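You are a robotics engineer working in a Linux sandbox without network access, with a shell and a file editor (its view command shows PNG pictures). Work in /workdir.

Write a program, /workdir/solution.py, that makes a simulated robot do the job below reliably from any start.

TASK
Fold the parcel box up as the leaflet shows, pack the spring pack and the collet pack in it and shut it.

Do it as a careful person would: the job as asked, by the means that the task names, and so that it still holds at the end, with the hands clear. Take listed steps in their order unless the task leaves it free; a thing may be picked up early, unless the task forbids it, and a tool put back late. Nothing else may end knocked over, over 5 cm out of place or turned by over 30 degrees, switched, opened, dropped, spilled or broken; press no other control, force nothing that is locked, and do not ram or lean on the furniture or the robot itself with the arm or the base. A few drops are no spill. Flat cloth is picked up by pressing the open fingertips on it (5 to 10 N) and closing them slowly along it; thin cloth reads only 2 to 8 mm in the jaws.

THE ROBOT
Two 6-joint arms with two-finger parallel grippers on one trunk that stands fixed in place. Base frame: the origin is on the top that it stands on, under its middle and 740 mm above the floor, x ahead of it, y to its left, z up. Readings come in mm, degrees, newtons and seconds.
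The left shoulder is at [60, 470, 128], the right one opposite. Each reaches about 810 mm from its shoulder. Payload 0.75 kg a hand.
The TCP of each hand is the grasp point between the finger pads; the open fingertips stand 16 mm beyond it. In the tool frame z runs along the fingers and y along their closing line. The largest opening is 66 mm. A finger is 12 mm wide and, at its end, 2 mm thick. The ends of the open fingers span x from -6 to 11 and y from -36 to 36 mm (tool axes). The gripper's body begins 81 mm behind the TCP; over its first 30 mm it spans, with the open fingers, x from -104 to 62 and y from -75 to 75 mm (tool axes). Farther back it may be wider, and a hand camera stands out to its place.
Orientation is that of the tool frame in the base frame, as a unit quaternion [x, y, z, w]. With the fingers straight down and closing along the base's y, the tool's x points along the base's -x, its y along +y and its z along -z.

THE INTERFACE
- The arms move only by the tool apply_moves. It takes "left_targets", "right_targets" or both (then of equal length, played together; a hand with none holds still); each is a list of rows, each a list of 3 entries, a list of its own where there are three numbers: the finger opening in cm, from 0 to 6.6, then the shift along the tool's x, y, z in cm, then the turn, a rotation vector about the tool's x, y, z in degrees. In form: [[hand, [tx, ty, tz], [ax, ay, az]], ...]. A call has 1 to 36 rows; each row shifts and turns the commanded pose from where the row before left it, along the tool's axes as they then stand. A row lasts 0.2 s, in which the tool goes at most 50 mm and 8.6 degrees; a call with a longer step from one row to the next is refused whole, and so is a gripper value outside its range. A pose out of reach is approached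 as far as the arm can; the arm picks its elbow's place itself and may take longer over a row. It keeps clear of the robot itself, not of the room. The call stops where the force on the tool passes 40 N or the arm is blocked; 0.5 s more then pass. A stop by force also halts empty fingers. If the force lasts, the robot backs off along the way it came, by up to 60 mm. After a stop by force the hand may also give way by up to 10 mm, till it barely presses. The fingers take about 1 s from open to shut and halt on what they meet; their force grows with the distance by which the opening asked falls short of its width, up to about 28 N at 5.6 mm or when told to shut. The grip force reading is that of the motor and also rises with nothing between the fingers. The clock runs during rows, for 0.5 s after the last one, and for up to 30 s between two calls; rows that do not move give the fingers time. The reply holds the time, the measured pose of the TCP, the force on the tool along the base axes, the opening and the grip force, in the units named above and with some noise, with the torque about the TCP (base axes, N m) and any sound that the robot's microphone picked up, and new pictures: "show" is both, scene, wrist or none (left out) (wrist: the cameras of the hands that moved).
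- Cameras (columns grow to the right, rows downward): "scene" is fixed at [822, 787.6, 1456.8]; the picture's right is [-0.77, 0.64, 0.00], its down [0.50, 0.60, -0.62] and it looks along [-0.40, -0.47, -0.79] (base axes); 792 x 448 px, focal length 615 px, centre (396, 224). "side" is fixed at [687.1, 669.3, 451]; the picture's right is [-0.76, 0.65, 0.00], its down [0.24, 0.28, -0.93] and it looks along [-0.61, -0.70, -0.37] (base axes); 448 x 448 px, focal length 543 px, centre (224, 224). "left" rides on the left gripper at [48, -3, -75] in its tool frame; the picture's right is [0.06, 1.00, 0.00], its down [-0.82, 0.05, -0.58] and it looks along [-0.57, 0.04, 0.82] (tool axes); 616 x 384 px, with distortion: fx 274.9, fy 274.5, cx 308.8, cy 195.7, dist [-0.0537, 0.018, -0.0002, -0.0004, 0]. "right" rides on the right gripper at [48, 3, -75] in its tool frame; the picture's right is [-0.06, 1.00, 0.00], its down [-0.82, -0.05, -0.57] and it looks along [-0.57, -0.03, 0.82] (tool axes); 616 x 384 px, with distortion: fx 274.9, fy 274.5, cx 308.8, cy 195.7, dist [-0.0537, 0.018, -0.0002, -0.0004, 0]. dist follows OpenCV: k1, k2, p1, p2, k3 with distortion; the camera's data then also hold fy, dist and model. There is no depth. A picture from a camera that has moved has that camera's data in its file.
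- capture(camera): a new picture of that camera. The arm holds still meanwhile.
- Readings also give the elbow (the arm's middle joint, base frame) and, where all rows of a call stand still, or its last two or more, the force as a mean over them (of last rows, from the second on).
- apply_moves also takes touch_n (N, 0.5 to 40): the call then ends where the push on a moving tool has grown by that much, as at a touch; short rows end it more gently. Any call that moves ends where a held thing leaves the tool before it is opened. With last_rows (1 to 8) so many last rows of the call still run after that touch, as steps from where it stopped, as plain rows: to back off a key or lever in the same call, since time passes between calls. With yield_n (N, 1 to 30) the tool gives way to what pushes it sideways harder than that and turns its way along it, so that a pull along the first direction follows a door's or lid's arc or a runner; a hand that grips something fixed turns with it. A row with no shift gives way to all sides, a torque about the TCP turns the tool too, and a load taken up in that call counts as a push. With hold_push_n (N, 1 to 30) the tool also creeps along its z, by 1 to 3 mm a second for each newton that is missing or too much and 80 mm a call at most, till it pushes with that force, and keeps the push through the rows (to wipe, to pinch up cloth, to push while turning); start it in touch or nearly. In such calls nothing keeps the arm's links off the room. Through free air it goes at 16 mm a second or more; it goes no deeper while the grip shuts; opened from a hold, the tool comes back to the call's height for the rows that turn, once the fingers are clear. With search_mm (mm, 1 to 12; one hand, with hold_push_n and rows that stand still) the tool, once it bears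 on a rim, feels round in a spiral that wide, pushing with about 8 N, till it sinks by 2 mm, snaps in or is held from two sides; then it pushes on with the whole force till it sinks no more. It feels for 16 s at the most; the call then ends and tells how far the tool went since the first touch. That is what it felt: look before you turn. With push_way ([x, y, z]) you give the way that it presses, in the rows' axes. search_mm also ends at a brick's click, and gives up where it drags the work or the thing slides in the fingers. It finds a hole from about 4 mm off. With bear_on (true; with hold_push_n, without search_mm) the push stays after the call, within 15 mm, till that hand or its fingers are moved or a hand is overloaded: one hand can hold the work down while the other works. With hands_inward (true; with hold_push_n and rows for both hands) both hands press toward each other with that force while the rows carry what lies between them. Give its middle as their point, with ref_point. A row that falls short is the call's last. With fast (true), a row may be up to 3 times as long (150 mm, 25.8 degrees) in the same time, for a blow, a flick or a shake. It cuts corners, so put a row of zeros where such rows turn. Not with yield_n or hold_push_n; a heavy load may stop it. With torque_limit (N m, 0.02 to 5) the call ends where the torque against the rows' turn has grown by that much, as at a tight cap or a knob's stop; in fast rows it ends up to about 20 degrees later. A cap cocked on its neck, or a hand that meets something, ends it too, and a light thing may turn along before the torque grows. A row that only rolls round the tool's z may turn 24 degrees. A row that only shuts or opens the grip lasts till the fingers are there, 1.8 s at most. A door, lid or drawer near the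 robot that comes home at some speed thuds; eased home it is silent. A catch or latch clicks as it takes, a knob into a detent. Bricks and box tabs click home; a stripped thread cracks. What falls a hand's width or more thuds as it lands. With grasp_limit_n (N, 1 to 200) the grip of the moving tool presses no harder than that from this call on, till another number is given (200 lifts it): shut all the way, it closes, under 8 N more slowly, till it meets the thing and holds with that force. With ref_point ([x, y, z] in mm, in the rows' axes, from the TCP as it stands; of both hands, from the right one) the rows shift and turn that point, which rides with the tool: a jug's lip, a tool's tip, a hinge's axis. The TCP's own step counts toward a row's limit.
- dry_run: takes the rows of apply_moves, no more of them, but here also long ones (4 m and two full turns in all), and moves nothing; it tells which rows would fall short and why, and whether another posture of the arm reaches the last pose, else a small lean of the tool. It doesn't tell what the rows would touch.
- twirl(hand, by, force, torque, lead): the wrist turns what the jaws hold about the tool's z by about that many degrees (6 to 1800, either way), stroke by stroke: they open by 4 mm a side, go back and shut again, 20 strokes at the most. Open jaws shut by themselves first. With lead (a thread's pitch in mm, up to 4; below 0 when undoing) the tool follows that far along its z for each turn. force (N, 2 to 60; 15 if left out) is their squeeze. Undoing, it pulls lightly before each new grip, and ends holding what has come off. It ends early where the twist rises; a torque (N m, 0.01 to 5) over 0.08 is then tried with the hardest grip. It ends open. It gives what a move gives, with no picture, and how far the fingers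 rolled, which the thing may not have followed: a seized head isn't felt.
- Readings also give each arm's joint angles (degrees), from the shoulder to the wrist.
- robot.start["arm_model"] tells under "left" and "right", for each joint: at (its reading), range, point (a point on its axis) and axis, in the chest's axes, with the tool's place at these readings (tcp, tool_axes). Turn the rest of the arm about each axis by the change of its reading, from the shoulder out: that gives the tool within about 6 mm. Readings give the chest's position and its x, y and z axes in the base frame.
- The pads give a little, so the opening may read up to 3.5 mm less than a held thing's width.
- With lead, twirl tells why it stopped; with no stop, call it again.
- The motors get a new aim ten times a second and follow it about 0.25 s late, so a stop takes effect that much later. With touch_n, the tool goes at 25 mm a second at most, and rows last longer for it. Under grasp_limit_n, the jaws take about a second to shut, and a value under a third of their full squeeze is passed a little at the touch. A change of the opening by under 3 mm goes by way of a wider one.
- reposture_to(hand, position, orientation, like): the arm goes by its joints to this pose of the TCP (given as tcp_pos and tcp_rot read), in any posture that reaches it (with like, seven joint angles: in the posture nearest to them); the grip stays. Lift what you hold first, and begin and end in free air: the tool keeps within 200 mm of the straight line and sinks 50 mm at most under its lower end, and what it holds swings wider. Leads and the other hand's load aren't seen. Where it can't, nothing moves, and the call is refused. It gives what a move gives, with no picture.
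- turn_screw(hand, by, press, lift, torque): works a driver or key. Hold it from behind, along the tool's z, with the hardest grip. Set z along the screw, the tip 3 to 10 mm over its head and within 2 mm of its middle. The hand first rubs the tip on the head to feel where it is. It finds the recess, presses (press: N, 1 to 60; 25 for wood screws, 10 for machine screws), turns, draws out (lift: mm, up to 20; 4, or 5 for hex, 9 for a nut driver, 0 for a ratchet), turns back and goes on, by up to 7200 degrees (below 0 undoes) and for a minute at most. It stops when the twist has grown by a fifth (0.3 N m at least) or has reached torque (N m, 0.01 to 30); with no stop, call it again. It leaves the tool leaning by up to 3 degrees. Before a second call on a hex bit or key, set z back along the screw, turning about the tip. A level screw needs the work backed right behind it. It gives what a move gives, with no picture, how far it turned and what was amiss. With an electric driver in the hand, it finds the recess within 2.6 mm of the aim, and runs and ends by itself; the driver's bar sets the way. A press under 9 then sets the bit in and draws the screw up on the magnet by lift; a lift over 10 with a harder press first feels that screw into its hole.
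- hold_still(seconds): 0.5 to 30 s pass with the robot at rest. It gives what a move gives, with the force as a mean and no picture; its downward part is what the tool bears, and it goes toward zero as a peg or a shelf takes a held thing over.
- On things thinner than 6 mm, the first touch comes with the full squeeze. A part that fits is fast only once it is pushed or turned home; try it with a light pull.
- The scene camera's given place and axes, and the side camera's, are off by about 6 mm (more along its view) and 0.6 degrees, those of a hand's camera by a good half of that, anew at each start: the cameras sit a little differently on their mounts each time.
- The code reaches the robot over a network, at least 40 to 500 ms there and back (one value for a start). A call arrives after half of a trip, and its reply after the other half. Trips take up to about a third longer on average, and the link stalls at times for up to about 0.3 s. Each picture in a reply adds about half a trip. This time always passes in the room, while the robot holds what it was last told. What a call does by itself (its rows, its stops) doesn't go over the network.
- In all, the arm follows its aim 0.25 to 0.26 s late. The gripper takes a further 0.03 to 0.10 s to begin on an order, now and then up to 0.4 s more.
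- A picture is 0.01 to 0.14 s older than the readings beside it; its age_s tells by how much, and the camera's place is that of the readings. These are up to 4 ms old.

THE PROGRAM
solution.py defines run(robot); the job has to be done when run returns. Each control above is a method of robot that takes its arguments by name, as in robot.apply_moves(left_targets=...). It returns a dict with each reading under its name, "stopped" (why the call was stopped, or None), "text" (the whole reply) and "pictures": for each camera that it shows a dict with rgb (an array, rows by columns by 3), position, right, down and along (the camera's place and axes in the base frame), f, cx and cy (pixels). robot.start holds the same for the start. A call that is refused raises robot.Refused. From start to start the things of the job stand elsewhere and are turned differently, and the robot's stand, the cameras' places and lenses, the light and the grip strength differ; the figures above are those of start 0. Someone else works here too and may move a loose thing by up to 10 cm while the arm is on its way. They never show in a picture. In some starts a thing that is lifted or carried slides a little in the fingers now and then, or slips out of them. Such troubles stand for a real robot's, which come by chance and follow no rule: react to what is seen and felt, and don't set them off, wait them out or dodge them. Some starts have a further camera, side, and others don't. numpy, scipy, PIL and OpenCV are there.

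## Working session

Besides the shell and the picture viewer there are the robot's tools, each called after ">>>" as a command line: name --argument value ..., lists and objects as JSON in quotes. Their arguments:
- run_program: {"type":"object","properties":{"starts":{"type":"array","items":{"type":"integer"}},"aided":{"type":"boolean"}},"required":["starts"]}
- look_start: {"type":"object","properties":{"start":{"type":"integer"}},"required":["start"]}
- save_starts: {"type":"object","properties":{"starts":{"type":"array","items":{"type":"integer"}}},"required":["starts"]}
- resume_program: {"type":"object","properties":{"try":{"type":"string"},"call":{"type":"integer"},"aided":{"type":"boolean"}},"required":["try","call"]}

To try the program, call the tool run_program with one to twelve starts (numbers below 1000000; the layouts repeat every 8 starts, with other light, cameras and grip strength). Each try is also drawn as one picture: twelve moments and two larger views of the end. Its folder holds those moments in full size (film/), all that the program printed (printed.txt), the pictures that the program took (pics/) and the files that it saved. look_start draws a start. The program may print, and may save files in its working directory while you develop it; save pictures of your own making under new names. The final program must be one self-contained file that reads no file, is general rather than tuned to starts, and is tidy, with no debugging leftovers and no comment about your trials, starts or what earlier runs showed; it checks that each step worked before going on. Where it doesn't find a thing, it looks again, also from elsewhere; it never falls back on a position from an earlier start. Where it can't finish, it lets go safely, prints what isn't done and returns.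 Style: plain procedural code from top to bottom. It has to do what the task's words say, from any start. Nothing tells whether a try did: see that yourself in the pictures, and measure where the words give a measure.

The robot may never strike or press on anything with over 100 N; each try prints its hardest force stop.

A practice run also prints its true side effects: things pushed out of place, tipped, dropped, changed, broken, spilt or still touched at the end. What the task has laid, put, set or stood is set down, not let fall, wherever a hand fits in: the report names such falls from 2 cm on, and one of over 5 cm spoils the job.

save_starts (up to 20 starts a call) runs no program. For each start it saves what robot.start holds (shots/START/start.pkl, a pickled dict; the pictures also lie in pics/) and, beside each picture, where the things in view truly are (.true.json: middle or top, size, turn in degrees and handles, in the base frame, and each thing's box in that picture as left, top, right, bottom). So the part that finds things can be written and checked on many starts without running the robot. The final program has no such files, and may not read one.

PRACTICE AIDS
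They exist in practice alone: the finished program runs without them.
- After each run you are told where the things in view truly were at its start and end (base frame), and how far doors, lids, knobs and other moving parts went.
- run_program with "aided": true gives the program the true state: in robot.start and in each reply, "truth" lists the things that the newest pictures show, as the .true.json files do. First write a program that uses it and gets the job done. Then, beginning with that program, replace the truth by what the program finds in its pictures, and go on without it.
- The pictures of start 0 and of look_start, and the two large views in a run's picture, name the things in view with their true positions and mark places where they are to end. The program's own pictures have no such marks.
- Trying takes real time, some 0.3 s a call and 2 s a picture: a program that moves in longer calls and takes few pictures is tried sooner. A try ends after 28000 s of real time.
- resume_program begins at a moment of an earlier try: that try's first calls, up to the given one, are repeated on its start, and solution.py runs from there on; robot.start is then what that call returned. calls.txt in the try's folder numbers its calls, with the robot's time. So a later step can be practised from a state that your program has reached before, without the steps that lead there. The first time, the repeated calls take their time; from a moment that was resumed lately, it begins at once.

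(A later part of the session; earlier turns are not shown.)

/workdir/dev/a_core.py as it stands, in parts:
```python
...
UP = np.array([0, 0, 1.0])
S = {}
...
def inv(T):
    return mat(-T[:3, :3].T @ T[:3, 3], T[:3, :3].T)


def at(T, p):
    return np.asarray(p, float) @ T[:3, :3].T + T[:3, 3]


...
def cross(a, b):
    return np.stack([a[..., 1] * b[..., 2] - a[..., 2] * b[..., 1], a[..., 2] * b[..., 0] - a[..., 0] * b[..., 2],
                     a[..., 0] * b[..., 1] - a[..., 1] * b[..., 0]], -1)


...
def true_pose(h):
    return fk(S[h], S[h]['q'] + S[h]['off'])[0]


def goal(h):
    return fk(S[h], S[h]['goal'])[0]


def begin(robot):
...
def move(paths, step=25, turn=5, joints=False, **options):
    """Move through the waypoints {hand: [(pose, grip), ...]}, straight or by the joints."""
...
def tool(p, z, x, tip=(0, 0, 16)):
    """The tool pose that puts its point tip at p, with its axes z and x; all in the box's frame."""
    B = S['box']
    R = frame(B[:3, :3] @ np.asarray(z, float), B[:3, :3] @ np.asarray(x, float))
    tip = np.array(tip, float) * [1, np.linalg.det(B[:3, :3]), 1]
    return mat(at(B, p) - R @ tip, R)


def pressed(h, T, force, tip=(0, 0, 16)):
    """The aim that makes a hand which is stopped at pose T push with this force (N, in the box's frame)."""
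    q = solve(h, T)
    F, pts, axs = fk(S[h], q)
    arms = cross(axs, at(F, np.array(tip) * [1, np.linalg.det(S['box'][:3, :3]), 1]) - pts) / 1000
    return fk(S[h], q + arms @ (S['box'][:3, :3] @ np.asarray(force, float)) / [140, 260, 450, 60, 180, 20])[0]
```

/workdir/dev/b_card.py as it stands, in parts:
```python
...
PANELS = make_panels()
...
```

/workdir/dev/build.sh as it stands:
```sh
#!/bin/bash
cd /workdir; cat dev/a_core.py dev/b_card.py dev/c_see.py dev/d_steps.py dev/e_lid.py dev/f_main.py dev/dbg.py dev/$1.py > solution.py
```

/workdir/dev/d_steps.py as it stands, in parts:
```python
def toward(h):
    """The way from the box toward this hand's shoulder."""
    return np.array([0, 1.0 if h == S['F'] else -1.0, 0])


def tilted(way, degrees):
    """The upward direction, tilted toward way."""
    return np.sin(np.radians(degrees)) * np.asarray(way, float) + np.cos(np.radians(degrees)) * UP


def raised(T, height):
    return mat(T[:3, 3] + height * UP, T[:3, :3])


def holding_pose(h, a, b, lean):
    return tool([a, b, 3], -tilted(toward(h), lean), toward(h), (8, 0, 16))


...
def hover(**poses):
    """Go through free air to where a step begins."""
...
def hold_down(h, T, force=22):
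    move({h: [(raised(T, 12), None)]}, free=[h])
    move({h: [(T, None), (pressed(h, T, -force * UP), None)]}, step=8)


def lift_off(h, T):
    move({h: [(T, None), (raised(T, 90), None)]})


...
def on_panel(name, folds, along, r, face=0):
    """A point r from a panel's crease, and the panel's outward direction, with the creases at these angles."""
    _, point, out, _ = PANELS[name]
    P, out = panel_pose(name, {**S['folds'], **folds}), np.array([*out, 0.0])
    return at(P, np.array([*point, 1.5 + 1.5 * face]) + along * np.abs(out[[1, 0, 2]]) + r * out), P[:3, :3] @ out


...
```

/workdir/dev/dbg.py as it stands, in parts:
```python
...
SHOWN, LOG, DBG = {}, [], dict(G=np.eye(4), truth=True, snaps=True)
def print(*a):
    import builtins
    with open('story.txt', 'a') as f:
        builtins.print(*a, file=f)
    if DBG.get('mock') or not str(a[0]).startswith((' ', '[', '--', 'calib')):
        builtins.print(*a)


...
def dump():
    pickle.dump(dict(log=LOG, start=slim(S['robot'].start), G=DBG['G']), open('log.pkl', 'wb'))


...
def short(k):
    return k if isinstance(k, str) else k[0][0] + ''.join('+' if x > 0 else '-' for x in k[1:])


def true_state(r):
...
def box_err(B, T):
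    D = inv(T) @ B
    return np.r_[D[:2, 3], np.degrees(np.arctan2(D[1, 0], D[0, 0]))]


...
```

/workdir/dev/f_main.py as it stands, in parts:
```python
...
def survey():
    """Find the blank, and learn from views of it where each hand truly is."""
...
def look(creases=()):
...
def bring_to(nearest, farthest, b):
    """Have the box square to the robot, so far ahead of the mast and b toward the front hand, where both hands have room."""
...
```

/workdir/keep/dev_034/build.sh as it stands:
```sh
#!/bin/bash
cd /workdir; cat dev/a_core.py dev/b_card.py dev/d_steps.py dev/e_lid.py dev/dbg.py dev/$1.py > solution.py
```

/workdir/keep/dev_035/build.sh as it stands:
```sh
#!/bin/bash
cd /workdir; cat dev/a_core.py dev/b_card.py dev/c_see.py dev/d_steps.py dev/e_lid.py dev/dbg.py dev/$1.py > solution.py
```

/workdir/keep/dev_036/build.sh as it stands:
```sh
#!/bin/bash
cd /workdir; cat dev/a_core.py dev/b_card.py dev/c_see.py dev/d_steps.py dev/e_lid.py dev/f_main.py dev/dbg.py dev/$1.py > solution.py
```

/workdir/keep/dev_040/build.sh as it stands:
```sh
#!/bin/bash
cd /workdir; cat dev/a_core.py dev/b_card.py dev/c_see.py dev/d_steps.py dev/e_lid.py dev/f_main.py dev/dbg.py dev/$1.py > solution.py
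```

```bash
cd /workdir; cat runs/042_start24/story.txt runs/042_start31/story.txt
```

```text
calibrated 7 [164.4  -3. ] [-0.  -0.2  0.3  1.4 -1.  -0.3] [-1.  -0.2  0.   1.8  1.7  0.4]
[10] t=47 look [164.6  -3.4] err[ 0.3 -0.4  0.1] moved[-0.1 -0.  -0. ] |
[20] t=67 look [167.7 -24.9] err[ 0.3 -0.2 -0.1] moved[ 2.4  0.3 -1.1] |
 s+ P20 L16 S3 D3 pre22 up2 | tip  -0.5  -69  1.0 edge  0.1 L 16 Y -0 F[28.  5.  8.] | tip  -0.6  -69  4.4 edge  3.3 L 16 Y  0 F[18. -2. -4.]
 s+ P20 L16 S3 D3 pre22 up2 | tip  -0.3  -69  1.1 edge  0.6 L 16 Y -0 F[30.  7.  9.] | tip  -0.3  -69  2.9 edge  2.6 L 16 Y  0 F[18.  1. -5.]
 s+ P20 L8 S3 D3 pre22 up2 | tip  -0.9  -71  0.5 edge  0.3 L  8 Y -0 F[27.  2. 10.] | tip  -0.3  -71  3.9 edge  3.3 L  8 Y -0 F[19. -1. -5.]
 s+ P20 L16 S3 D3 pre22 up-3 | tip  -0.4  -70  0.9 edge  0.4 L 16 Y -0 F[28.  4. 10.] | tip  -0.3  -71  2.2 edge  1.5 L 16 Y -0 F[18. -2. -4.]
 s+ P20 L16 S3 D8 pre22 up2 | tip  -0.4  -70  1.0 edge  0.5 L 16 Y -0 F[28.  2. 16.] | tip  -0.5  -71  3.6 edge  3.1 L 16 Y -0 F[20. -2. -5.]
 s+ P14 L16 S3 D3 pre16 up2 | tip  -0.1  -70  1.0 edge  0.4 L 16 Y -0 F[22.  5.  8.] | tip  -0.2  -71  3.6 edge  3.0 L 16 Y -0 F[14. -0. -5.]
 s+ P14 L8 S3 D3 pre16 up2 | tip  -0.1  -69  0.7 edge  0.8 L  8 Y -0 F[18.  1.  8.] | tip  -0.4  -70  4.6 edge  4.8 L  8 Y  0 F[13.  1. -6.]
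 s+ P14 L16 S3 D3 pre16 up-3 | tip  -0.5  -70  0.8 edge  0.3 L 16 Y -0 F[23.  8.  8.] | tip  -0.6  -71  4.5 edge  3.6 L 16 Y -0 F[13. -2. -4.]
 s+ P20 L24 S3 D3 pre22 up2 | tip  -0.3  -70  1.6 edge  0.7 L 24 Y -0 F[24. -3.  5.] | tip  -0.3  -70  3.7 edge  3.0 L 24 Y -0 F[18. -2. -5.]
 s+ P20 L16 S1 D3 pre22 up2 | tip  -0.4  -72  1.0 edge  0.6 L 16 Y -0 F[24. -1.  6.] | tip  -0.3  -71  4.3 edge  3.9 L 16 Y -0 F[19. -4. -4.]
 s+ P20 L16 S3 D3 pre22 up2 | tip  -0.4  -70  0.8 edge  0.6 L 16 Y -0 F[28.  3. 10.] | tip  -0.6  -72  4.0 edge  3.4 L 17 Y -0 F[17. -3. -6.]
[72] t=178 look [161.8 -23.3] err[ 0.3 -0.   0.2] moved[-0.4 -0.8 -0.2] |
calibrated 7 [154.7   9.2] [ 0.7 -0.4  0.3 -2.1  0.3  1.2] [-0.9  0.4 -0.1  2.8  1.1  4.1]
[10] t=46 look [154.7   9.2] err[ 0.  -0.1 -0.1] moved[-0.1  0.1  0.1] |
[20] t=63 look [165.2  27.1] err[-0.1 -0.  -0. ] moved[ 0.3 -2.1  0.3] |
 s+ P20 L16 S3 D3 pre22 up2 | tip  -1.1  -69  0.9 edge  0.0 L 16 Y -0 F[28.  5.  7.] | tip  -0.7  -69  7.9 edge  6.9 L 16 Y  0 F[18. -1. -5.]
 s+ P20 L16 S3 D3 pre22 up2 | tip  -0.7  -70  0.9 edge  0.0 L 16 Y -0 F[26.  1.  6.] | tip  -1.2  -70  7.9 edge  7.1 L 16 Y -0 F[18. -3. -6.]
 s+ P20 L8 S3 D3 pre22 up2 | tip  -0.5  -70  0.5 edge  0.0 L  8 Y -0 F[28.  5.  6.] | tip  -0.8  -70  6.5 edge  5.8 L  8 Y -0 F[18. -4. -6.]
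 s+ P20 L16 S3 D3 pre22 up-3 | tip  -0.3  -70  0.8 edge  0.1 L 16 Y -0 F[25.  1.  7.] | tip  -1.0  -71  2.8 edge  1.9 L 17 Y  0 F[17. -3. -6.]
 s+ P20 L16 S3 D8 pre22 up2 | tip  -0.5  -70  0.6 edge  0.7 L 16 Y -1 F[27. -1. 20.] | tip  -0.8  -71  7.6 edge  7.4 L 16 Y -0 F[20. -2. -6.]
 s+ P14 L16 S3 D3 pre16 up2 | tip  -0.6  -70  0.6 edge  0.0 L 16 Y -0 F[22.  6.  5.] | tip  -0.7  -70  7.4 edge  6.6 L 17 Y -0 F[13.  1. -7.]
 s+ P14 L8 S3 D3 pre16 up2 | tip  -0.9  -69  0.4 edge  0.4 L  8 Y -0 F[23.  8.  6.] | tip  -1.0  -69  6.7 edge  6.6 L  8 Y  0 F[12. -1. -7.]
 s+ P14 L16 S3 D3 pre16 up-3 | tip  -1.0  -69  0.6 edge  0.0 L 16 Y -1 F[20.  3.  5.] | tip  -0.9  -69  4.0 edge  3.2 L 17 Y  0 F[13. -0. -6.]
 s+ P20 L24 S3 D3 pre22 up2 | tip  -0.8  -69  0.9 edge  0.8 L 24 Y -0 F[27.  1.  5.] | tip  -0.7  -69  5.8 edge  5.5 L 24 Y -0 F[19. -2. -5.]
 s+ P20 L16 S1 D3 pre22 up2 | tip  -0.6  -68  0.8 edge  0.1 L 16 Y -0 F[29.  6.  5.] | tip  -0.8  -68  6.8 edge  6.2 L 16 Y  0 F[18. -2. -6.]
 s+ P20 L16 S3 D3 pre22 up2 | tip  -0.8  -68  1.0 edge  0.4 L 16 Y -0 F[29.  6.  7.] | tip  -0.8  -68  7.4 edge  6.9 L 16 Y -0 F[18. -1. -6.]
[72] t=165 look [159.9  27.5] err[-0.1 -0.1  0.1] moved[ 0.  -0.4 -0.1] |
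```

```bash
cd /workdir; cat > dev/exp12.py <<'E'


def trials(role, name, along, width, x, hold, push, lean=16):
    helper = 'F' if role == 'K' else 'K'
    h, other = S[role], S[helper]
    out = np.array([*PANELS[name][2], 0.0])
    sign = np.sign(np.cross(-UP, x) @ out)

    def finger(angle, r, gap=66, force=0, down=0):
        (p, way), tip = on_panel(name, {name: angle}, along, width + r), (3, sign * gap / 2, 16)
        T = tool(p, -tilted(out, lean), x, tip)
        return (pressed(h, T, -force * way - down * UP, tip) if force else T), gap

    def state(t):
        B, f, things = true_state(S['last'])
        e, way = on_panel(name, f, along, width, -1) if name in f else (np.full(3, np.nan),) * 2
        n = np.cross(np.cross(out, UP), way)
        T = inv(S['box'] if B is None else B) @ true_pose(h)
        p = at(T, np.array([3, sign * 33 * np.linalg.det(S['box'][:3, :3]), 16]))
        F = lambda h: (np.array(S["last"][h + "_wrist_force"]) @ S["box"][:3, :3]).round()
        print(f' {short(name)} P{push} t{t} tip r{(p - e) @ way:5.1f} n{(p - e) @ n:4.1f} b{p[1]:4.0f} F{F(h)} hold{F(other)}', *[f'{short(k)}={v:.1f}' for k, v in f.items() if abs(v) > 0.6 and abs(v) < 60], '' if B is None else box_err(B, S['box']), things.get('parcel box', {}).get('tilt'))

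    hover(**{role: (raised(finger(0, 5, 0)[0], 90), 66), helper: (raised(hold, 90), 0)})
    move({h: [finger(12, 7)]}, free=[h])
    hold_down(other, hold)
    move({h: [finger(0, 7), finger(-4, 6)]}, step=8)
    move({h: [finger(-4, 0, force=22, down=3)], other: [(pressed(other, hold, push / 2 * out - 22 * UP), 0)]}, step=5)
    state(-4)
    for t in (0, 3, 6, 8, 10, 12, 14, 16, 20, 25):
        move({h: [finger(t, 0, force=push, down=-2)]}, step=3)
        state(t)
    move({h: [finger(30, 9)], other: [(pressed(other, hold, -22 * UP), 0)]}, step=10)
    state(99)
    lift_off(other, hold)
    move({h: [(raised(goal(h), 70), 66)]})


def run(robot):
    begin(robot)
    DBG['snaps'] = False
    survey()
    look()
    bring_to(160, 197, -25)
    trials('K', ('side', 1), -72, 53.1, toward(S['K']), holding_pose(S['F'], max(-25, 155 - S['box'][0, 3]), -37, 34), 20)
    look()
    bring_to(206, 218, -20)
    trials('F', 'top', 50, 61.3, np.array([-1.0, 0, 0]), holding_pose(S['K'], -42, 116, 39), 12)
    look()
    dump()
E
dev/build.sh exp12
```

```text
(no output)
```

>>> run_program --starts '[24,31]' --aided true

```text
start 24: the program ran to its end; ended at 161 s after 73 calls; force stops 0; side effects: none; picture: runs/043_start24/film.png
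truly, at the start (base frame, mm): parcel box middle [166.0, -2.0, 2.0], turned 174.0 degrees; spring pack middle [79.0, 306.0, 9.0], turned -155.0 degrees; parcel box inside top [165.0, -4.0, 3.0], turned 174.0 degrees; collet pack middle [217.0, 252.0, 9.0], turned 161.0 degrees; parcel box left side middle [283.0, -14.0, 2.0], turned to 0.0 degrees (shut 90.0, open 0.0); parcel box left front ear middle [295.0, 108.0, 2.0], turned to -0.0 degrees (shut 90.0, open 0.0); parcel box left back ear middle [271.0, -136.0, 2.0], turned to 0.0 degrees (shut 90.0, open 0.0); parcel box front wall middle [178.0, 121.0, 2.0], turned to -0.0 degrees (shut 90.0, open 0.0); parcel box wall top middle [181.0, 150.0, 2.0], turned to -0.0 degrees (shut 90.0, open 0.0); parcel box back wall middle [153.0, -125.0, 2.0], turned to -0.0 degrees (shut 90.0, open 0.0); parcel box inner wall middle [184.0, 180.0, 2.0], turned to -0.0 degrees (shut 90.0, open 0.0); parcel box right side middle [48.0, 10.0, 2.0], turned to 0.0 degrees (shut 90.0, open 0.0); parcel box left lid wing middle [249.0, -256.0, 2.0], turned to 0.0 degrees (shut 90.0, open 0.0); parcel box right front ear middle [60.0, 132.0, 2.0], turned to -0.0 degrees (shut 90.0, open 0.0); parcel box right back ear middle [36.0, -112.0, 2.0], turned to 0.0 degrees (shut 90.0, open 0.0); parcel box lid middle [142.0, -242.0, 2.0], turned to 0.0 degrees (shut 90.0, open 0.0)
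truly, at the end (base frame, mm): parcel box middle [202.0, -22.0, 2.0], turned 174.0 degrees; spring pack middle [79.0, 306.0, 9.0], turned -155.0 degrees; parcel box inside top [202.0, -24.0, 3.0], turned 174.0 degrees; collet pack middle [217.0, 252.0, 9.0], turned 161.0 degrees; parcel box inner wall middle [221.0, 159.0, 2.0], turned to -0.1 degrees (shut 90.0, open 0.0); parcel box wall top middle [218.0, 130.0, 2.0], turned to 0.4 degrees (shut 90.0, open 0.0); parcel box lid middle [177.0, -262.0, 2.0], turned to 0.1 degrees (shut 90.0, open 0.0); parcel box back wall middle [189.0, -145.0, 2.0], turned to -0.1 degrees (shut 90.0, open 0.0); parcel box front wall middle [215.0, 100.0, 2.0], turned to 0.0 degrees (shut 90.0, open 0.0); parcel box left lid wing middle [284.0, -277.0, 2.0], turned to 0.2 degrees (shut 90.0, open 0.0); parcel box left back ear middle [306.0, -157.0, 3.0], turned to 0.2 degrees (shut 90.0, open 0.0); parcel box left front ear middle [332.0, 87.0, 3.0], turned to 0.0 degrees (shut 90.0, open 0.0); parcel box right front ear middle [97.0, 112.0, 2.0], turned to 0.1 degrees (shut 90.0, open 0.0); parcel box right lid wing middle [69.0, -254.0, 2.0], turned to 0.2 degrees (shut 90.0, open 0.0); parcel box lid flap middle [165.0, -375.0, 2.0], turned to 0.2 degrees (shut 90.0, open 0.0); parcel box right back ear middle [72.0, -132.0, 2.0], turned to 0.3 degrees (shut 90.0, open 0.0)
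truly, parts that move: parcel box left side turns from 90 (shut) to 0 (open) degrees: 0 at the start, 0 to 17.5 on the way, 2.3 at the end; parcel box left front ear turns from 90 (shut) to 0 (open) degrees: -0 at the start, -0 to -0 on the way, 0 at the end; parcel box left back ear turns from 90 (shut) to 0 (open) degrees: 0 at the start, 0 to 0.2 on the way, 0.2 at the end; parcel box front wall turns from 90 (shut) to 0 (open) degrees: -0 at the start, -0 to 0.1 on the way, 0 at the end; parcel box wall top turns from 90 (shut) to 0 (open) degrees: -0 at the start, -0 to 0.4 on the way, 0.4 at the end; parcel box back wall turns from 90 (shut) to 0 (open) degrees: -0 at the start, -0.2 to 0.1 on the way, -0.1 at the end; parcel box inner wall turns from 90 (shut) to 0 (open) degrees: -0 at the start, -0.2 to -0 on the way, -0.1 at the end; parcel box right side turns from 90 (shut) to 0 (open) degrees: 0 at the start, 0 to 0.2 on the way, 0.2 at the end

start 31: the program ran to its end; ended at 149 s after 73 calls; force stops 0; side effects: none; picture: runs/043_start31/film.png
truly, at the start (base frame, mm): parcel box middle [158.0, 7.0, 2.0], turned -3.0 degrees; spring pack middle [270.0, -292.0, 9.0], turned -15.0 degrees; parcel box inside top [158.0, 8.0, 3.0], turned -3.0 degrees; collet pack middle [34.0, -340.0, 9.0], turned 22.0 degrees; parcel box lid flap middle [174.0, 361.0, 2.0], turned to 0.0 degrees (shut 90.0, open 0.0); parcel box right lid wing middle [276.0, 246.0, 2.0], turned to 0.0 degrees (shut 90.0, open 0.0); parcel box inner wall middle [150.0, -176.0, 2.0], turned to -0.0 degrees (shut 90.0, open 0.0); parcel box right front ear middle [270.0, -121.0, 2.0], turned to -0.0 degrees (shut 90.0, open 0.0); parcel box lid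 middle [168.0, 248.0, 2.0], turned to 0.0 degrees (shut 90.0, open 0.0); parcel box wall top middle [151.0, -146.0, 2.0], turned to -0.0 degrees (shut 90.0, open 0.0); parcel box front wall middle [152.0, -117.0, 2.0], turned to -0.0 degrees (shut 90.0, open 0.0); parcel box right back ear middle [281.0, 124.0, 2.0], turned to 0.0 degrees (shut 90.0, open 0.0)
truly, at the end (base frame, mm): parcel box middle [203.0, 19.0, 2.0], turned 5.0 degrees; spring pack middle [270.0, -292.0, 9.0], turned -15.0 degrees; parcel box inside top [202.0, 21.0, 3.0], turned 5.0 degrees; collet pack middle [34.0, -340.0, 9.0], turned 22.0 degrees; parcel box inner wall middle [220.0, -163.0, 3.0], turned to 1.1 degrees (shut 90.0, open 0.0); parcel box wall top middle [217.0, -134.0, 2.0], turned to 1.3 degrees (shut 90.0, open 0.0); parcel box lid middle [180.0, 259.0, 2.0], turned to 0.1 degrees (shut 90.0, open 0.0); parcel box front wall middle [214.0, -104.0, 2.0], turned to 0.0 degrees (shut 90.0, open 0.0); parcel box right lid wing middle [287.0, 273.0, 2.0], turned to 0.2 degrees (shut 90.0, open 0.0); parcel box back wall middle [191.0, 142.0, 2.0], turned to -0.1 degrees (shut 90.0, open 0.0); parcel box right back ear middle [309.0, 152.0, 2.0], turned to 0.1 degrees (shut 90.0, open 0.0); parcel box right front ear middle [332.0, -92.0, 2.0], turned to 0.2 degrees (shut 90.0, open 0.0); parcel box left front ear middle [97.0, -114.0, 2.0], turned to 0.1 degrees (shut 90.0, open 0.0); parcel box left lid wing middle [72.0, 252.0, 2.0], turned to 0.1 degrees (shut 90.0, open 0.0); parcel box lid flap middle [169.0, 372.0, 2.0], turned to 0.2 degrees (shut 90.0, open 0.0); parcel box left back ear middle [74.0, 130.0, 2.0], turned to 0.2 degrees (shut 90.0, open 0.0)
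truly, parts that move: parcel box lid flap turns from 90 (shut) to 0 (open) degrees: 0 at the start, 0 to 0.2 on the way, 0.2 at the end; parcel box right lid wing turns from 90 (shut) to 0 (open) degrees: 0 at the start, 0 to 0.2 on the way, 0.2 at the end; parcel box inner wall turns from 90 (shut) to 0 (open) degrees: -0 at the start, -0.2 to 1.1 on the way, 1.1 at the end; parcel box right front ear turns from 90 (shut) to 0 (open) degrees: -0 at the start, -0 to 0.2 on the way, 0.2 at the end; parcel box lid turns from 90 (shut) to 0 (open) degrees: 0 at the start, -0.1 to 0.1 on the way, 0.1 at the end; parcel box wall top turns from 90 (shut) to 0 (open) degrees: -0 at the start, -0 to 1.4 on the way, 1.3 at the end; parcel box front wall turns from 90 (shut) to 0 (open) degrees: -0 at the start, -0 to 0.2 on the way, 0 at the end; parcel box right back ear turns from 90 (shut) to 0 (open) degrees: 0 at the start, 0 to 0.1 on the way, 0.1 at the end
```

```bash
cd /workdir; cat runs/043_start24/story.txt runs/043_start31/story.txt
```

```text
calibrated 7 [164.4  -3.2] [-0.  -0.3  0.2  1.4 -1.  -0.4] [-1.  -0.2  0.1  1.8  1.7  0.5]
[10] t=48 look [164.2  -3.4] err[-0.  -0.2  0. ] moved[-0.1 -0.  -0. ] |
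[20] t=67 look [167.8 -25.7] err[ 0.1 -0.2  0. ] moved[ 2.7 -0.6 -1.4] |
 s+ P20 t-4 tip r -0.3 n 1.2 b -68 F[28.  5.  7.] hold[-14.   3.  21.] [-0.1 -0.3 -0.2] 0
 s+ P20 t0 tip r -0.7 n 1.0 b -69 F[18. -3. -4.] hold[-12.   1.  21.] s+=1.9 [-0.5 -0.3 -0.2] 0
 s+ P20 t3 tip r -0.8 n 1.1 b -69 F[21. -1. -4.] hold[-13.   2.  20.] s+=4.7 [-0.7 -0.3 -0. ] 0
 s+ P20 t6 tip r -0.3 n 1.0 b -69 F[19. -2. -4.] hold[-13.   3.  20.] s+=6.8 [-1.1 -0.1 -0.2] 0
 s+ P20 t8 tip r -0.5 n 1.2 b -69 F[18. -2. -6.] hold[-12.   2.  21.] s+=8.4 [-1.1 -0.1 -0.2] 0
 s+ P20 t10 tip r -0.2 n 0.9 b -69 F[19. -1. -3.] hold[-12.   2.  21.] s+=9.0 [-1.1  0.1 -0.3] 0
 s+ P20 t12 tip r -0.6 n 1.1 b -69 F[21.  2. -4.] hold[-13.   1.  21.] s+=11.0 [-1.1  0.1 -0.3] 0
 s+ P20 t14 tip r -0.5 n 1.2 b -69 F[21.  2. -4.] hold[-12.   2.  21.] s+=11.9 [-1.1  0.1 -0.3] 0
 s+ P20 t16 tip r -0.4 n 1.1 b -68 F[20.  3. -5.] hold[-13.   2.  21.] s+=12.8 [-1.1 -0.1 -0.5] 0
 s+ P20 t20 tip r -0.5 n 1.1 b -69 F[19.  1. -4.] hold[-13.   1.  21.] s+=17.5 [-1.1 -0.1 -0.5] 0
 s+ P20 t25 tip r-35.3 n18.7 b -60 F[ 4.  7. -2.] hold[-8. -2. 21.] s+=2.2 [ 3.9  0.2 -0.3] 0
 s+ P20 t99 tip r -0.1 n29.3 b -71 F[-1. -0. -4.] hold[ 6. -1. 28.] s+=2.2 [ 4.1  0.2 -0.5] 0
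[41] t=103 look [171.4 -26. ] err[-0.  -0.1 -0.1] moved[ 3.7 -0.3 -0.3] |
[51] t=122 look [212.1 -19.7] err[ 0.4  0.3 -0.2] moved[ 0.8  0.  -0.8] |
 top P12 t-4 tip r -0.5 n 0.7 b 210 F[ 1. 18.  2.] hold[ -2. -14.  19.] s+=2.3 [-10.3  -4.5  -5. ] 0
 top P12 t0 tip r -1.8 n 7.3 b 209 F[ 1. -3. -5.] hold[ -1. -11.  15.] s+=2.3 [-11.3  -4.9  -5.7] 0
 top P12 t3 tip r -1.0 n 9.4 b 210 F[ 0. -0. -5.] hold[ -1. -11.  16.] s+=2.3 [-11.3  -4.9  -5.7] 0
 top P12 t6 tip r -0.9 n13.0 b 210 F[ 2. -1. -4.] hold[ -1. -10.  16.] s+=2.3 [-11.3  -4.9  -5.7] 0
 top P12 t8 tip r -0.5 n13.6 b 210 F[-0. -0. -7.] hold[-0. -9. 17.] s+=2.3 [-11.3  -4.7  -5.5] 0
 top P12 t10 tip r -0.4 n16.2 b 210 F[ 0.  0. -6.] hold[-0. -8. 16.] s+=2.3 [-11.3  -4.5  -5.7] 0
 top P12 t12 tip r -1.0 n17.8 b 210 F[ 0.  1. -5.] hold[ 0. -9. 16.] s+=2.3 [-11.3  -4.5  -5.7] 0
 top P12 t14 tip r -1.8 n20.5 b 209 F[ 1. -0. -6.] hold[-0. -9. 16.] s+=2.3 [-11.3  -4.5  -5.7] 0
 top P12 t16 tip r -1.9 n21.9 b 209 F[-0.  0. -6.] hold[-1. -7. 16.] s+=2.3 [-11.3  -4.5  -5.7] 0
 top P12 t20 tip r -2.3 n25.3 b 208 F[ 1.  0. -7.] hold[-0. -9. 17.] s+=2.3 [-11.3  -4.5  -5.7] 0
 top P12 t25 tip r -3.8 n29.8 b 207 F[ 1.  1. -6.] hold[-0. -8. 16.] s+=2.3 [-11.3  -4.5  -5.7] 0
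 top P12 t99 tip r 10.5 n35.9 b 221 F[ 5. -7. -3.] hold[ 1.  9. 20.] s+=2.3 [-11.3  -3.9  -5.7] 0
[72] t=161 look [200.2 -24.1] err[-0.1 -0.6  0. ] moved[-11.3  -3.7  -5.6] |
calibrated 7 [154.7   9.2] [ 0.7 -0.4  0.4 -2.1  0.3  1.2] [-0.9  0.4 -0.1  2.8  1.1  4.1]
[10] t=46 look [154.8   9.3] err[ 0.2 -0.2 -0. ] moved[-0.1  0.1  0.1] |
[20] t=63 look [166.1  27.1] err[0.1 0.  0.2] moved[ 1.  -2.1  0. ] |
 s+ P20 t-4 tip r -0.6 n 0.6 b -69 F[27.  5.  7.] hold[-10.  -2.  22.] [-0.2 -0.1  0. ] 0
 s+ P20 t0 tip r -0.7 n 0.9 b -69 F[17. -5. -5.] hold[-12.  -2.  23.] s+=4.9 [-0.4 -0.1  0.2] 0
 s+ P20 t3 tip r -1.0 n 0.9 b -69 F[19. -2. -4.] hold[-13.  -2.  23.] s+=6.8 [-0.4 -0.1  0.2] 0
 s+ P20 t6 tip r -0.8 n 0.9 b -69 F[19. -3. -4.] hold[-12.  -1.  23.] s+=8.6 [-0.4 -0.1  0.2] 0
 s+ P20 t8 tip r -0.8 n 0.8 b -69 F[18. -3. -6.] hold[-11.  -1.  22.] s+=10.0 [-0.4 -0.1  0.2] 0
 s+ P20 t10 tip r-31.5 n13.9 b -56 F[ 6.  8. -3.] hold[-8. -1. 21.] [4.2 0.5 0. ] 0
 s+ P20 t12 tip r-33.7 n14.1 b -58 F[ 3.  3. -4.] hold[-9. -1. 21.] [4.4 0.5 0.2] 0
 s+ P20 t14 tip r-34.3 n14.5 b -58 F[ 4.  4. -3.] hold[-8. -1. 21.] [4.8 0.5 0. ] 0
 s+ P20 t16 tip r-34.4 n14.5 b -58 F[ 4.  5. -4.] hold[-8. -1. 22.] [4.8 0.5 0. ] 0
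 s+ P20 t20 tip r-34.8 n17.7 b -58 F[ 5.  7. -3.] hold[-8. -1. 21.] [4.8 0.5 0. ] 0
 s+ P20 t25 tip r-37.6 n20.6 b -59 F[ 4.  7. -2.] hold[-8. -1. 21.] [5.2 0.5 0. ] 0
 s+ P20 t99 tip r -3.5 n34.8 b -73 F[-1. -1. -4.] hold[ 4.  1. 22.] [5.2 0.5 0. ] 0
[41] t=96 look [170.5  27. ] err[ 0.2 -0.3 -0.2] moved[4.3 0.3 0.3] |
[51] t=113 look [210.9  18.7] err[-0.1  0.  -0.1] moved[-0.   1.2  0. ] |
 top P12 t-4 tip r -0.2 n 0.9 b 211 F[ 1. 15.  1.] hold[ -2. -15.  18.] [-10.4  -4.1  -4.9] 0
 top P12 t0 tip r -1.2 n 6.4 b 210 F[ 2. -2. -4.] hold[ -2. -11.  14.] inner=1.1 top=1.4 [-12.   -4.5  -5.3] 0
 top P12 t3 tip r -1.3 n 8.8 b 209 F[ 0. -1. -6.] hold[ -3. -11.  14.] inner=1.1 top=1.3 [-12.   -4.3  -5.3] 0
 top P12 t6 tip r -1.3 n12.2 b 209 F[ 1. -2. -5.] hold[ -2. -11.  14.] inner=1.1 top=1.3 [-12.   -4.1  -5.3] 0
 top P12 t8 tip r -0.9 n13.6 b 210 F[-1. -0. -5.] hold[ -2. -10.  14.] inner=1.1 top=1.3 [-12.   -4.1  -5.3] 0
 top P12 t10 tip r -0.1 n15.5 b 210 F[ 0.  0. -6.] hold[ -1. -10.  14.] inner=1.1 top=1.3 [-12.   -3.9  -5.3] 0
 top P12 t12 tip r -1.0 n17.0 b 210 F[ 1. -1. -5.] hold[ -1. -10.  14.] inner=1.1 top=1.3 [-12.   -3.9  -5.3] 0
 top P12 t14 tip r -1.6 n19.4 b 209 F[ 1. -1. -5.] hold[-1. -9. 15.] inner=1.1 top=1.3 [-12.   -3.7  -5.5] 0
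 top P12 t16 tip r -2.3 n20.6 b 208 F[ 0.  0. -5.] hold[-1. -8. 14.] top=1.3 inner=1.1 [-12.   -3.5  -5.3] 0
 top P12 t20 tip r -3.1 n23.3 b 207 F[ 0. -1. -5.] hold[-1. -9. 14.] top=1.3 inner=1.1 [-12.   -3.5  -5.3] 0
 top P12 t25 tip r -3.9 n27.2 b 206 F[-0.  1. -5.] hold[-1. -9. 14.] top=1.3 inner=1.1 [-12.   -3.5  -5.3] 0
 top P12 t99 tip r  9.6 n33.9 b 220 F[ 4. -6. -3.] hold[ 1. -1. 31.] top=1.3 inner=1.1 [-12.   -2.9  -5.3] 0
[72] t=149 look [199.6  22.2] err[ 0.1 -0.7  0.3] moved[-11.3  -2.7  -5.7] |
```

```bash
cd /workdir
cat > dev/exp12.py <<'E'


def trials(role, name, along, width, x, hold, cases):
    helper = 'F' if role == 'K' else 'K'
    h, other = S[role], S[helper]
    out = np.array([*PANELS[name][2], 0.0])
    sign = np.sign(np.cross(-UP, x) @ out)

    def finger(angle, r, lean, gap=66, force=0, down=0):
        (p, way), tip = on_panel(name, {name: angle}, along, width + r, -1), (3, sign * gap / 2, 16)
        T = tool(p, -tilted(out, lean), x, tip)
        return (pressed(h, T, -force * way - down * UP, tip) if force else T), gap

    def state(t):
        B, f, things = true_state(S['last'])
        e, way = on_panel(name, f, along, width, -1) if name in f else (np.full(3, np.nan),) * 2
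        n = np.cross(np.cross(out, UP), way)
        T = inv(S['box'] if B is None else B) @ true_pose(h)
        p = at(T, np.array([3, sign * 33 * np.linalg.det(S['box'][:3, :3]), 16]))
        F = lambda h: (np.array(S["last"][h + "_wrist_force"]) @ S["box"][:3, :3]).round()
        print(f' {short(name)} {t} tip r{(p - e) @ way:5.1f} n{(p - e) @ n:4.1f} F{F(h)}', *[f'{short(k)}={v:.1f}' for k, v in f.items() if abs(v) > 0.6 and (k == name or isinstance(k, str))], '' if B is None else box_err(B, S['box']))
        return (p - e) @ n

    hover(**{role: (raised(finger(0, 5, 0)[0], 90), 66), helper: (raised(hold, 90), 0)})
    move({h: [finger(12, 7, 8)]}, free=[h])
    hold_down(other, hold)
    for push, lean, down, leans in cases:
        print(' --', push, lean, down)
        move({h: [finger(0, 7, lean), finger(-2, 6, lean)]}, step=8)
        move({h: [finger(-2, 0, lean, force=push, down=2)], other: [(pressed(other, hold, push / 3 * out - 22 * UP), 0)]}, step=5)
        move({h: [finger(-2, 0, lean, force=push, down=down)]}, step=5)
        state('touch')
        move({h: [finger(3, 0, lean, force=push, down=-2)]}, step=3)
        n = state('up')
        for L in leans:
            move({h: [finger(3, 0, L, force=push, down=-2)]}, step=3, turn=2)
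            n = state(L)
            if n < -2 or n > 5:
                break
        move({h: [finger(6, 12, 16), finger(12, 9, 8)], other: [(pressed(other, hold, -22 * UP), 0)]}, step=10)
        state('off')
        B = true_state(S['last'])[0]
        S['box'] = S['box'] if B is None else B
        if n < -2:
            break
    lift_off(other, hold)
    move({h: [(raised(goal(h), 70), 66)]})


def run(robot):
    begin(robot)
    DBG['snaps'] = False
    survey()
    look()
    bring_to(160, 175, -25)
    try:
        trials('K', ('side', 1), -72, 53.1, toward(S['K']), holding_pose(S['F'], max(-25, 155 - S['box'][0, 3]), -40, 38), [(18, 6, 3, (15, 25, 32)), (18, 5, 15, (15, 25, 32)), (24, 5, 15, (15, 25, 32))])
        look()
        bring_to(206, 218, -20)
        hold = tool([0, 116, 3], -tilted(toward(S['K']), 42), [1, 0, 0], (3, 0, 16))
        trials('F', 'top', 0, 58.4, np.array([-1.0, 0, 0]), hold, [(14, 6, 3, (15, 25, 35, 45)), (14, 5, 15, (15, 25, 35, 45)), (20, 5, 15, (15, 25, 35, 45))])
        look()
    except Mishap as e:
        print(e)
    dump()
E
dev/build.sh exp12; PATCH="
M.true_state=lambda r:(None,{},{})" python3 dev/mock.py 0 2>&1 | grep -v "^ " | cut -c1-150 | head -40
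```

```text
51 trials:1300 l.rail-r.rail=4
52 trials:1301 l.rail-r.fing=11
53 trials:1302 l.rail-r.rail=12
54 trials:1302 l.rail-r.rail=10
55 trials:1305 l.rail-r.rail=9
56 trials:1306 l.rail-r.rail=3
57 trials:1307 l.rail-r.rail=3
58 trials:1309 l.rail-r.rail=3
59 trials:1312 l.rail-r.rail=6
63 trials:1316 l.rail-r.rail=12
64 trials:1305 l.rail-r.rail=7
65 trials:1306 l.rail-r.rail=3
66 trials:1307 l.rail-r.rail=3
67 trials:1309 l.rail-r.rail=3
68 trials:1312 l.rail-r.rail=4
72 trials:1316 l.rail-r.rail=12
73 trials:1305 l.rail-r.rail=7
74 trials:1306 l.rail-r.rail=3
75 trials:1307 l.rail-r.rail=3
76 trials:1309 l.rail-r.rail=3
77 trials:1312 l.rail-r.rail=4
81 trials:1316 l.rail-r.rail=12
82 lift_off:636 l.rail-r.rail=12
calls 84 time 135
```

```bash
cd /workdir; sed -i 's/tool(\[0, 116, 3\], -tilted(toward(S\[.K.\]), 42)/tool([0, 110, 3], -tilted(toward(S["K"]), 46)/; s/finger(0, 5, 0)\[0\], 90)/finger(0, 9, 8)[0], 90)/' dev/exp12.py; dev/build.sh exp12; PATCH="
M.true_state=lambda r:(None,{},{})" python3 dev/mock.py 0 2>&1 | grep -v "^ " | cut -c1-150 | head -12
```

```text
53 trials:1302 r.j6=3
the right hand cannot reach its place
calls 53 time 86
```

>>> run_program --starts '[24,31]' --aided true

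```text
start 24: the program ran to its end; ended at 161 s after 66 calls; force stops 0; side effects: none; picture: runs/044_start24/film.png
truly, at the start (base frame, mm): parcel box middle [166.0, -2.0, 2.0], turned 174.0 degrees; spring pack middle [79.0, 306.0, 9.0], turned -155.0 degrees; parcel box inside top [165.0, -4.0, 3.0], turned 174.0 degrees; collet pack middle [217.0, 252.0, 9.0], turned 161.0 degrees; parcel box left side middle [283.0, -14.0, 2.0], turned to 0.0 degrees (shut 90.0, open 0.0); parcel box left front ear middle [295.0, 108.0, 2.0], turned to -0.0 degrees (shut 90.0, open 0.0); parcel box left back ear middle [271.0, -136.0, 2.0], turned to 0.0 degrees (shut 90.0, open 0.0); parcel box front wall middle [178.0, 121.0, 2.0], turned to -0.0 degrees (shut 90.0, open 0.0); parcel box wall top middle [181.0, 150.0, 2.0], turned to -0.0 degrees (shut 90.0, open 0.0); parcel box back wall middle [153.0, -125.0, 2.0], turned to -0.0 degrees (shut 90.0, open 0.0); parcel box inner wall middle [184.0, 180.0, 2.0], turned to -0.0 degrees (shut 90.0, open 0.0); parcel box right side middle [48.0, 10.0, 2.0], turned to 0.0 degrees (shut 90.0, open 0.0); parcel box left lid wing middle [249.0, -256.0, 2.0], turned to 0.0 degrees (shut 90.0, open 0.0); parcel box right front ear middle [60.0, 132.0, 2.0], turned to -0.0 degrees (shut 90.0, open 0.0); parcel box right back ear middle [36.0, -112.0, 2.0], turned to 0.0 degrees (shut 90.0, open 0.0); parcel box lid middle [142.0, -242.0, 2.0], turned to 0.0 degrees (shut 90.0, open 0.0)
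truly, at the end (base frame, mm): parcel box middle [213.0, -18.0, 2.0], turned 179.0 degrees; spring pack middle [79.0, 306.0, 9.0], turned -155.0 degrees; parcel box inside top [213.0, -19.0, 3.0], turned 179.0 degrees; collet pack middle [217.0, 252.0, 9.0], turned 161.0 degrees; parcel box inner wall middle [217.0, 165.0, 2.0], turned to -0.0 degrees (shut 90.0, open 0.0); parcel box front wall middle [216.0, 106.0, 2.0], turned to 0.0 degrees (shut 90.0, open 0.0); parcel box wall top middle [217.0, 136.0, 2.0], turned to 0.0 degrees (shut 90.0, open 0.0); parcel box right front ear middle [98.0, 107.0, 2.0], turned to -0.0 degrees (shut 90.0, open 0.0); parcel box left front ear middle [334.0, 103.0, 2.0], turned to -0.0 degrees (shut 90.0, open 0.0); parcel box right side middle [95.0, -15.0, 2.0], turned to 0.1 degrees (shut 90.0, open 0.0); parcel box left side middle [332.0, -20.0, 2.0], turned to 1.2 degrees (shut 90.0, open 0.0); parcel box back wall middle [211.0, -141.0, 2.0], turned to -0.0 degrees (shut 90.0, open 0.0); parcel box right back ear middle [93.0, -138.0, 2.0], turned to 0.2 degrees (shut 90.0, open 0.0); parcel box left back ear middle [329.0, -143.0, 2.0], turned to 0.1 degrees (shut 90.0, open 0.0); parcel box lid middle [208.0, -259.0, 2.0], turned to -0.0 degrees (shut 90.0, open 0.0); parcel box right lid wing middle [101.0, -260.0, 2.0], turned to 0.1 degrees (shut 90.0, open 0.0)
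truly, parts that move: parcel box left side turns from 90 (shut) to 0 (open) degrees: 0 at the start, 0 to 8.8 on the way, 1.2 at the end; parcel box left front ear turns from 90 (shut) to 0 (open) degrees: -0 at the start, -0 to -0 on the way, -0 at the end; parcel box left back ear turns from 90 (shut) to 0 (open) degrees: 0 at the start, 0 to 0.2 on the way, 0.1 at the end; parcel box front wall turns from 90 (shut) to 0 (open) degrees: -0 at the start, -0 to -0 on the way, 0 at the end; parcel box wall top turns from 90 (shut) to 0 (open) degrees: -0 at the start, -0 to -0 on the way, 0 at the end; parcel box back wall turns from 90 (shut) to 0 (open) degrees: -0 at the start, -0 to 0.1 on the way, -0 at the end; parcel box inner wall turns from 90 (shut) to 0 (open) degrees: -0 at the start, -0 to -0 on the way, -0 at the end; parcel box right side turns from 90 (shut) to 0 (open) degrees: 0 at the start, 0 to 0.1 on the way, 0.1 at the end
the right hand cannot reach its place

start 31: the program ran to its end; ended at 135 s after 58 calls; force stops 0; side effects: none; picture: runs/044_start31/film.png
truly, at the start (base frame, mm): parcel box middle [158.0, 7.0, 2.0], turned -3.0 degrees; spring pack middle [270.0, -292.0, 9.0], turned -15.0 degrees; parcel box inside top [158.0, 8.0, 3.0], turned -3.0 degrees; collet pack middle [34.0, -340.0, 9.0], turned 22.0 degrees; parcel box lid flap middle [174.0, 361.0, 2.0], turned to 0.0 degrees (shut 90.0, open 0.0); parcel box right lid wing middle [276.0, 246.0, 2.0], turned to 0.0 degrees (shut 90.0, open 0.0); parcel box inner wall middle [150.0, -176.0, 2.0], turned to -0.0 degrees (shut 90.0, open 0.0); parcel box right front ear middle [270.0, -121.0, 2.0], turned to -0.0 degrees (shut 90.0,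 open 0.0); parcel box lid middle [168.0, 248.0, 2.0], turned to 0.0 degrees (shut 90.0, open 0.0); parcel box wall top middle [151.0, -146.0, 2.0], turned to -0.0 degrees (shut 90.0, open 0.0); parcel box front wall middle [152.0, -117.0, 2.0], turned to -0.0 degrees (shut 90.0, open 0.0); parcel box right back ear middle [281.0, 124.0, 2.0], turned to 0.0 degrees (shut 90.0, open 0.0)
truly, at the end (base frame, mm): parcel box middle [215.0, 17.0, 2.0], turned 0.0 degrees; spring pack middle [270.0, -292.0, 9.0], turned -15.0 degrees; parcel box inside top [215.0, 19.0, 3.0], turned 0.0 degrees; collet pack middle [34.0, -340.0, 9.0], turned 22.0 degrees; parcel box inner wall middle [216.0, -165.0, 2.0], turned to 0.0 degrees (shut 90.0, open 0.0); parcel box front wall middle [216.0, -106.0, 2.0], turned to 0.0 degrees (shut 90.0, open 0.0); parcel box wall top middle [216.0, -136.0, 2.0], turned to 0.0 degrees (shut 90.0, open 0.0); parcel box left front ear middle [98.0, -106.0, 2.0], turned to 0.0 degrees (shut 90.0, open 0.0); parcel box right front ear middle [334.0, -104.0, 2.0], turned to 0.0 degrees (shut 90.0, open 0.0); parcel box left side middle [97.0, 16.0, 2.0], turned to 0.1 degrees (shut 90.0, open 0.0); parcel box right side middle [333.0, 18.0, 2.0], turned to 0.7 degrees (shut 90.0, open 0.0); parcel box back wall middle [214.0, 141.0, 2.0], turned to 0.0 degrees (shut 90.0, open 0.0); parcel box left back ear middle [96.0, 139.0, 2.0], turned to 0.1 degrees (shut 90.0, open 0.0); parcel box right back ear middle [332.0, 141.0, 2.0], turned to 0.1 degrees (shut 90.0, open 0.0); leaflet middle [475.0, -22.0, 133.0], turned -86.0 degrees; parcel box lid middle [213.0, 259.0, 2.0], turned to -0.0 degrees (shut 90.0, open 0.0)
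truly, parts that move: parcel box lid flap turns from 90 (shut) to 0 (open) degrees: 0 at the start, 0 to 0.2 on the way, 0.2 at the end; parcel box right lid wing turns from 90 (shut) to 0 (open) degrees: 0 at the start, 0 to 0.2 on the way, 0.2 at the end; parcel box inner wall turns from 90 (shut) to 0 (open) degrees: -0 at the start, -0 to -0 on the way, 0 at the end; parcel box right front ear turns from 90 (shut) to 0 (open) degrees: -0 at the start, -0 to -0 on the way, 0 at the end; parcel box lid turns from 90 (shut) to 0 (open) degrees: 0 at the start, -0.1 to 0 on the way, -0 at the end; parcel box wall top turns from 90 (shut) to 0 (open) degrees: -0 at the start, -0 to -0 on the way, 0 at the end; parcel box front wall turns from 90 (shut) to 0 (open) degrees: -0 at the start, -0 to -0 on the way, 0 at the end; parcel box right back ear turns from 90 (shut) to 0 (open) degrees: 0 at the start, 0 to 0.1 on the way, 0.1 at the end
the left hand cannot reach its place
```

```bash
cd /workdir; cat runs/044_start24/story.txt runs/044_start31/story.txt
```

```text
calibrated 7 [164.3  -3.1] [-0.  -0.2  0.2  1.4 -1.  -0.3] [-1.  -0.2  0.1  1.8  1.7  0.5]
[10] t=48 look [164.6  -3.4] err[ 0.5 -0.3  0. ] moved[-0.1 -0.  -0. ] |
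[20] t=67 look [168.6 -24.5] err[0.3 0.  0.3] moved[ 3.3  0.5 -2.3] |
 -- 18 6 3
 s+ touch tip r -0.5 n 0.7 F[24.  3.  8.] [-0.   0.3 -0. ]
 s+ up tip r -0.2 n 0.9 F[20. -1. -5.] s+=2.8 [-0.6  0.1 -0.2]
 s+ 15 tip r -0.4 n 0.9 F[14. -8. -1.] s+=2.0 [-0.8  0.1 -0. ]
 s+ 25 tip r -0.6 n 1.2 F[13. -7. -0.] s+=2.4 [-0.8  0.1 -0. ]
 s+ 32 tip r -0.6 n 1.0 F[13. -8. -1.] s+=1.9 [-1.2  0.1 -0. ]
 s+ off tip r 10.4 n 8.6 F[ 6.  9. -1.] s+=0.7 [-1.4  0.1 -0.2]
 -- 18 5 15
 s+ touch tip r -0.9 n 0.1 F[18. -5. 17.] [-0.8  0.4 -0.5]
 s+ up tip r -0.6 n 0.0 F[16. -6. -4.] s+=3.2 [-1.  -0.  -0.6]
 s+ 15 tip r -0.5 n 0.2 F[ 12. -11.  -0.] s+=1.8 [-1.2 -0.  -0.6]
 s+ 25 tip r -0.6 n 0.4 F[13. -9. -0.] s+=2.0 [-1.2 -0.  -0.6]
 s+ 32 tip r -1.4 n-1.3 F[ 10. -10.  -1.] s+=3.5 [-1.2 -0.  -0.6]
 s+ off tip r 10.6 n 8.8 F[ 6.  9. -2.] s+=1.3 [-1.2 -0.  -0.6]
 -- 24 5 15
 s+ touch tip r -0.7 n-0.3 F[28.  2. 20.] s+=1.1 [-1.  -0.2 -0.5]
 s+ up tip r -0.3 n-0.5 F[21. -6. -5.] s+=2.6 [-3.8 -0.2 -1.2]
 s+ 15 tip r -0.6 n-0.4 F[ 15. -11.  -2.] s+=1.7 [-6.8  0.5 -0.8]
 s+ 25 tip r -0.9 n-0.2 F[ 14. -11.   2.] s+=2.1 [-6.8  0.5 -0.8]
 s+ 32 tip r -5.7 n-5.4 F[ 10. -10.  -1.] s+=8.8 [-6.8  0.7 -0.6]
 s+ off tip r 15.5 n 8.9 F[ 4.  7. -1.] s+=1.2 [-6.8  0.7 -0.6]
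[52] t=132 look [159.4 -23.6] err[ 0.4 -0.1  0. ] moved[ 0.1 -0.1 -0.1] |
[62] t=152 look [211.8 -19.1] err[0.5 0.1 0.1] moved[ 0.4  0.8 -1.7] |
the right hand cannot reach its place
calibrated 7 [154.7   9.2] [ 0.7 -0.4  0.3 -2.1  0.3  1.2] [-0.9  0.4 -0.1  2.8  1.2  4.1]
[10] t=46 look [154.4   9.3] err[-0.3 -0.2 -0.1] moved[-0.1  0.1  0.1] |
[20] t=63 look [165.3  26.6] err[-0.4 -0.1  0.1] moved[ 0.7 -1.4  0.3] |
 -- 18 6 3
 s+ touch tip r -0.7 n 0.1 F[21.  1.  8.] [-0.1 -0.4  0. ]
 s+ up tip r -0.9 n 0.5 F[18. -3. -5.] s+=5.7 [-0.5 -0.2 -0.3]
 s+ 15 tip r -0.5 n 0.1 F[13. -8. -1.] s+=2.6 [-0.9 -0.2 -0.3]
 s+ 25 tip r -0.7 n 0.8 F[ 11. -10.  -0.] s+=1.6 [-0.9 -0.2 -0.3]
 s+ 32 tip r -0.9 n 0.7 F[11. -9. -1.] s+=1.4 [-0.9 -0.2 -0.3]
 s+ off tip r 10.4 n14.5 F[ 7.  9. -2.] s+=1.3 [-0.9 -0.2 -0.3]
 -- 18 5 15
 s+ touch tip r -0.6 n-0.9 F[20.  0. 18.] s+=1.2 [-1.2 -0.4 -0.9]
 s+ up tip r -1.0 n-0.8 F[18. -3. -6.] s+=4.7 [-1.4 -0.4 -0.9]
 s+ 15 tip r -0.9 n-0.7 F[ 11. -10.  -2.] s+=2.7 [-1.4 -0.4 -0.9]
 s+ 25 tip r -1.4 n-0.7 F[ 11. -11.  -1.] s+=2.6 [-1.4 -0.4 -0.9]
 s+ 32 tip r -3.3 n-3.3 F[ 8. -9. -1.] s+=5.6 [-1.4 -0.4 -0.9]
 s+ off tip r 10.9 n14.5 F[ 6. 10. -2.] s+=0.8 [-1.4 -0.4 -0.9]
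[44] t=108 look [163.1  27.2] err[-0.2 -0.1  0.1] moved[-0.1 -0.1  0. ] |
[54] t=126 look [212.1  19.9] err[ 0.1 -0.2  0.2] moved[ 1.   0.3 -0.6] |
the left hand cannot reach its place
```

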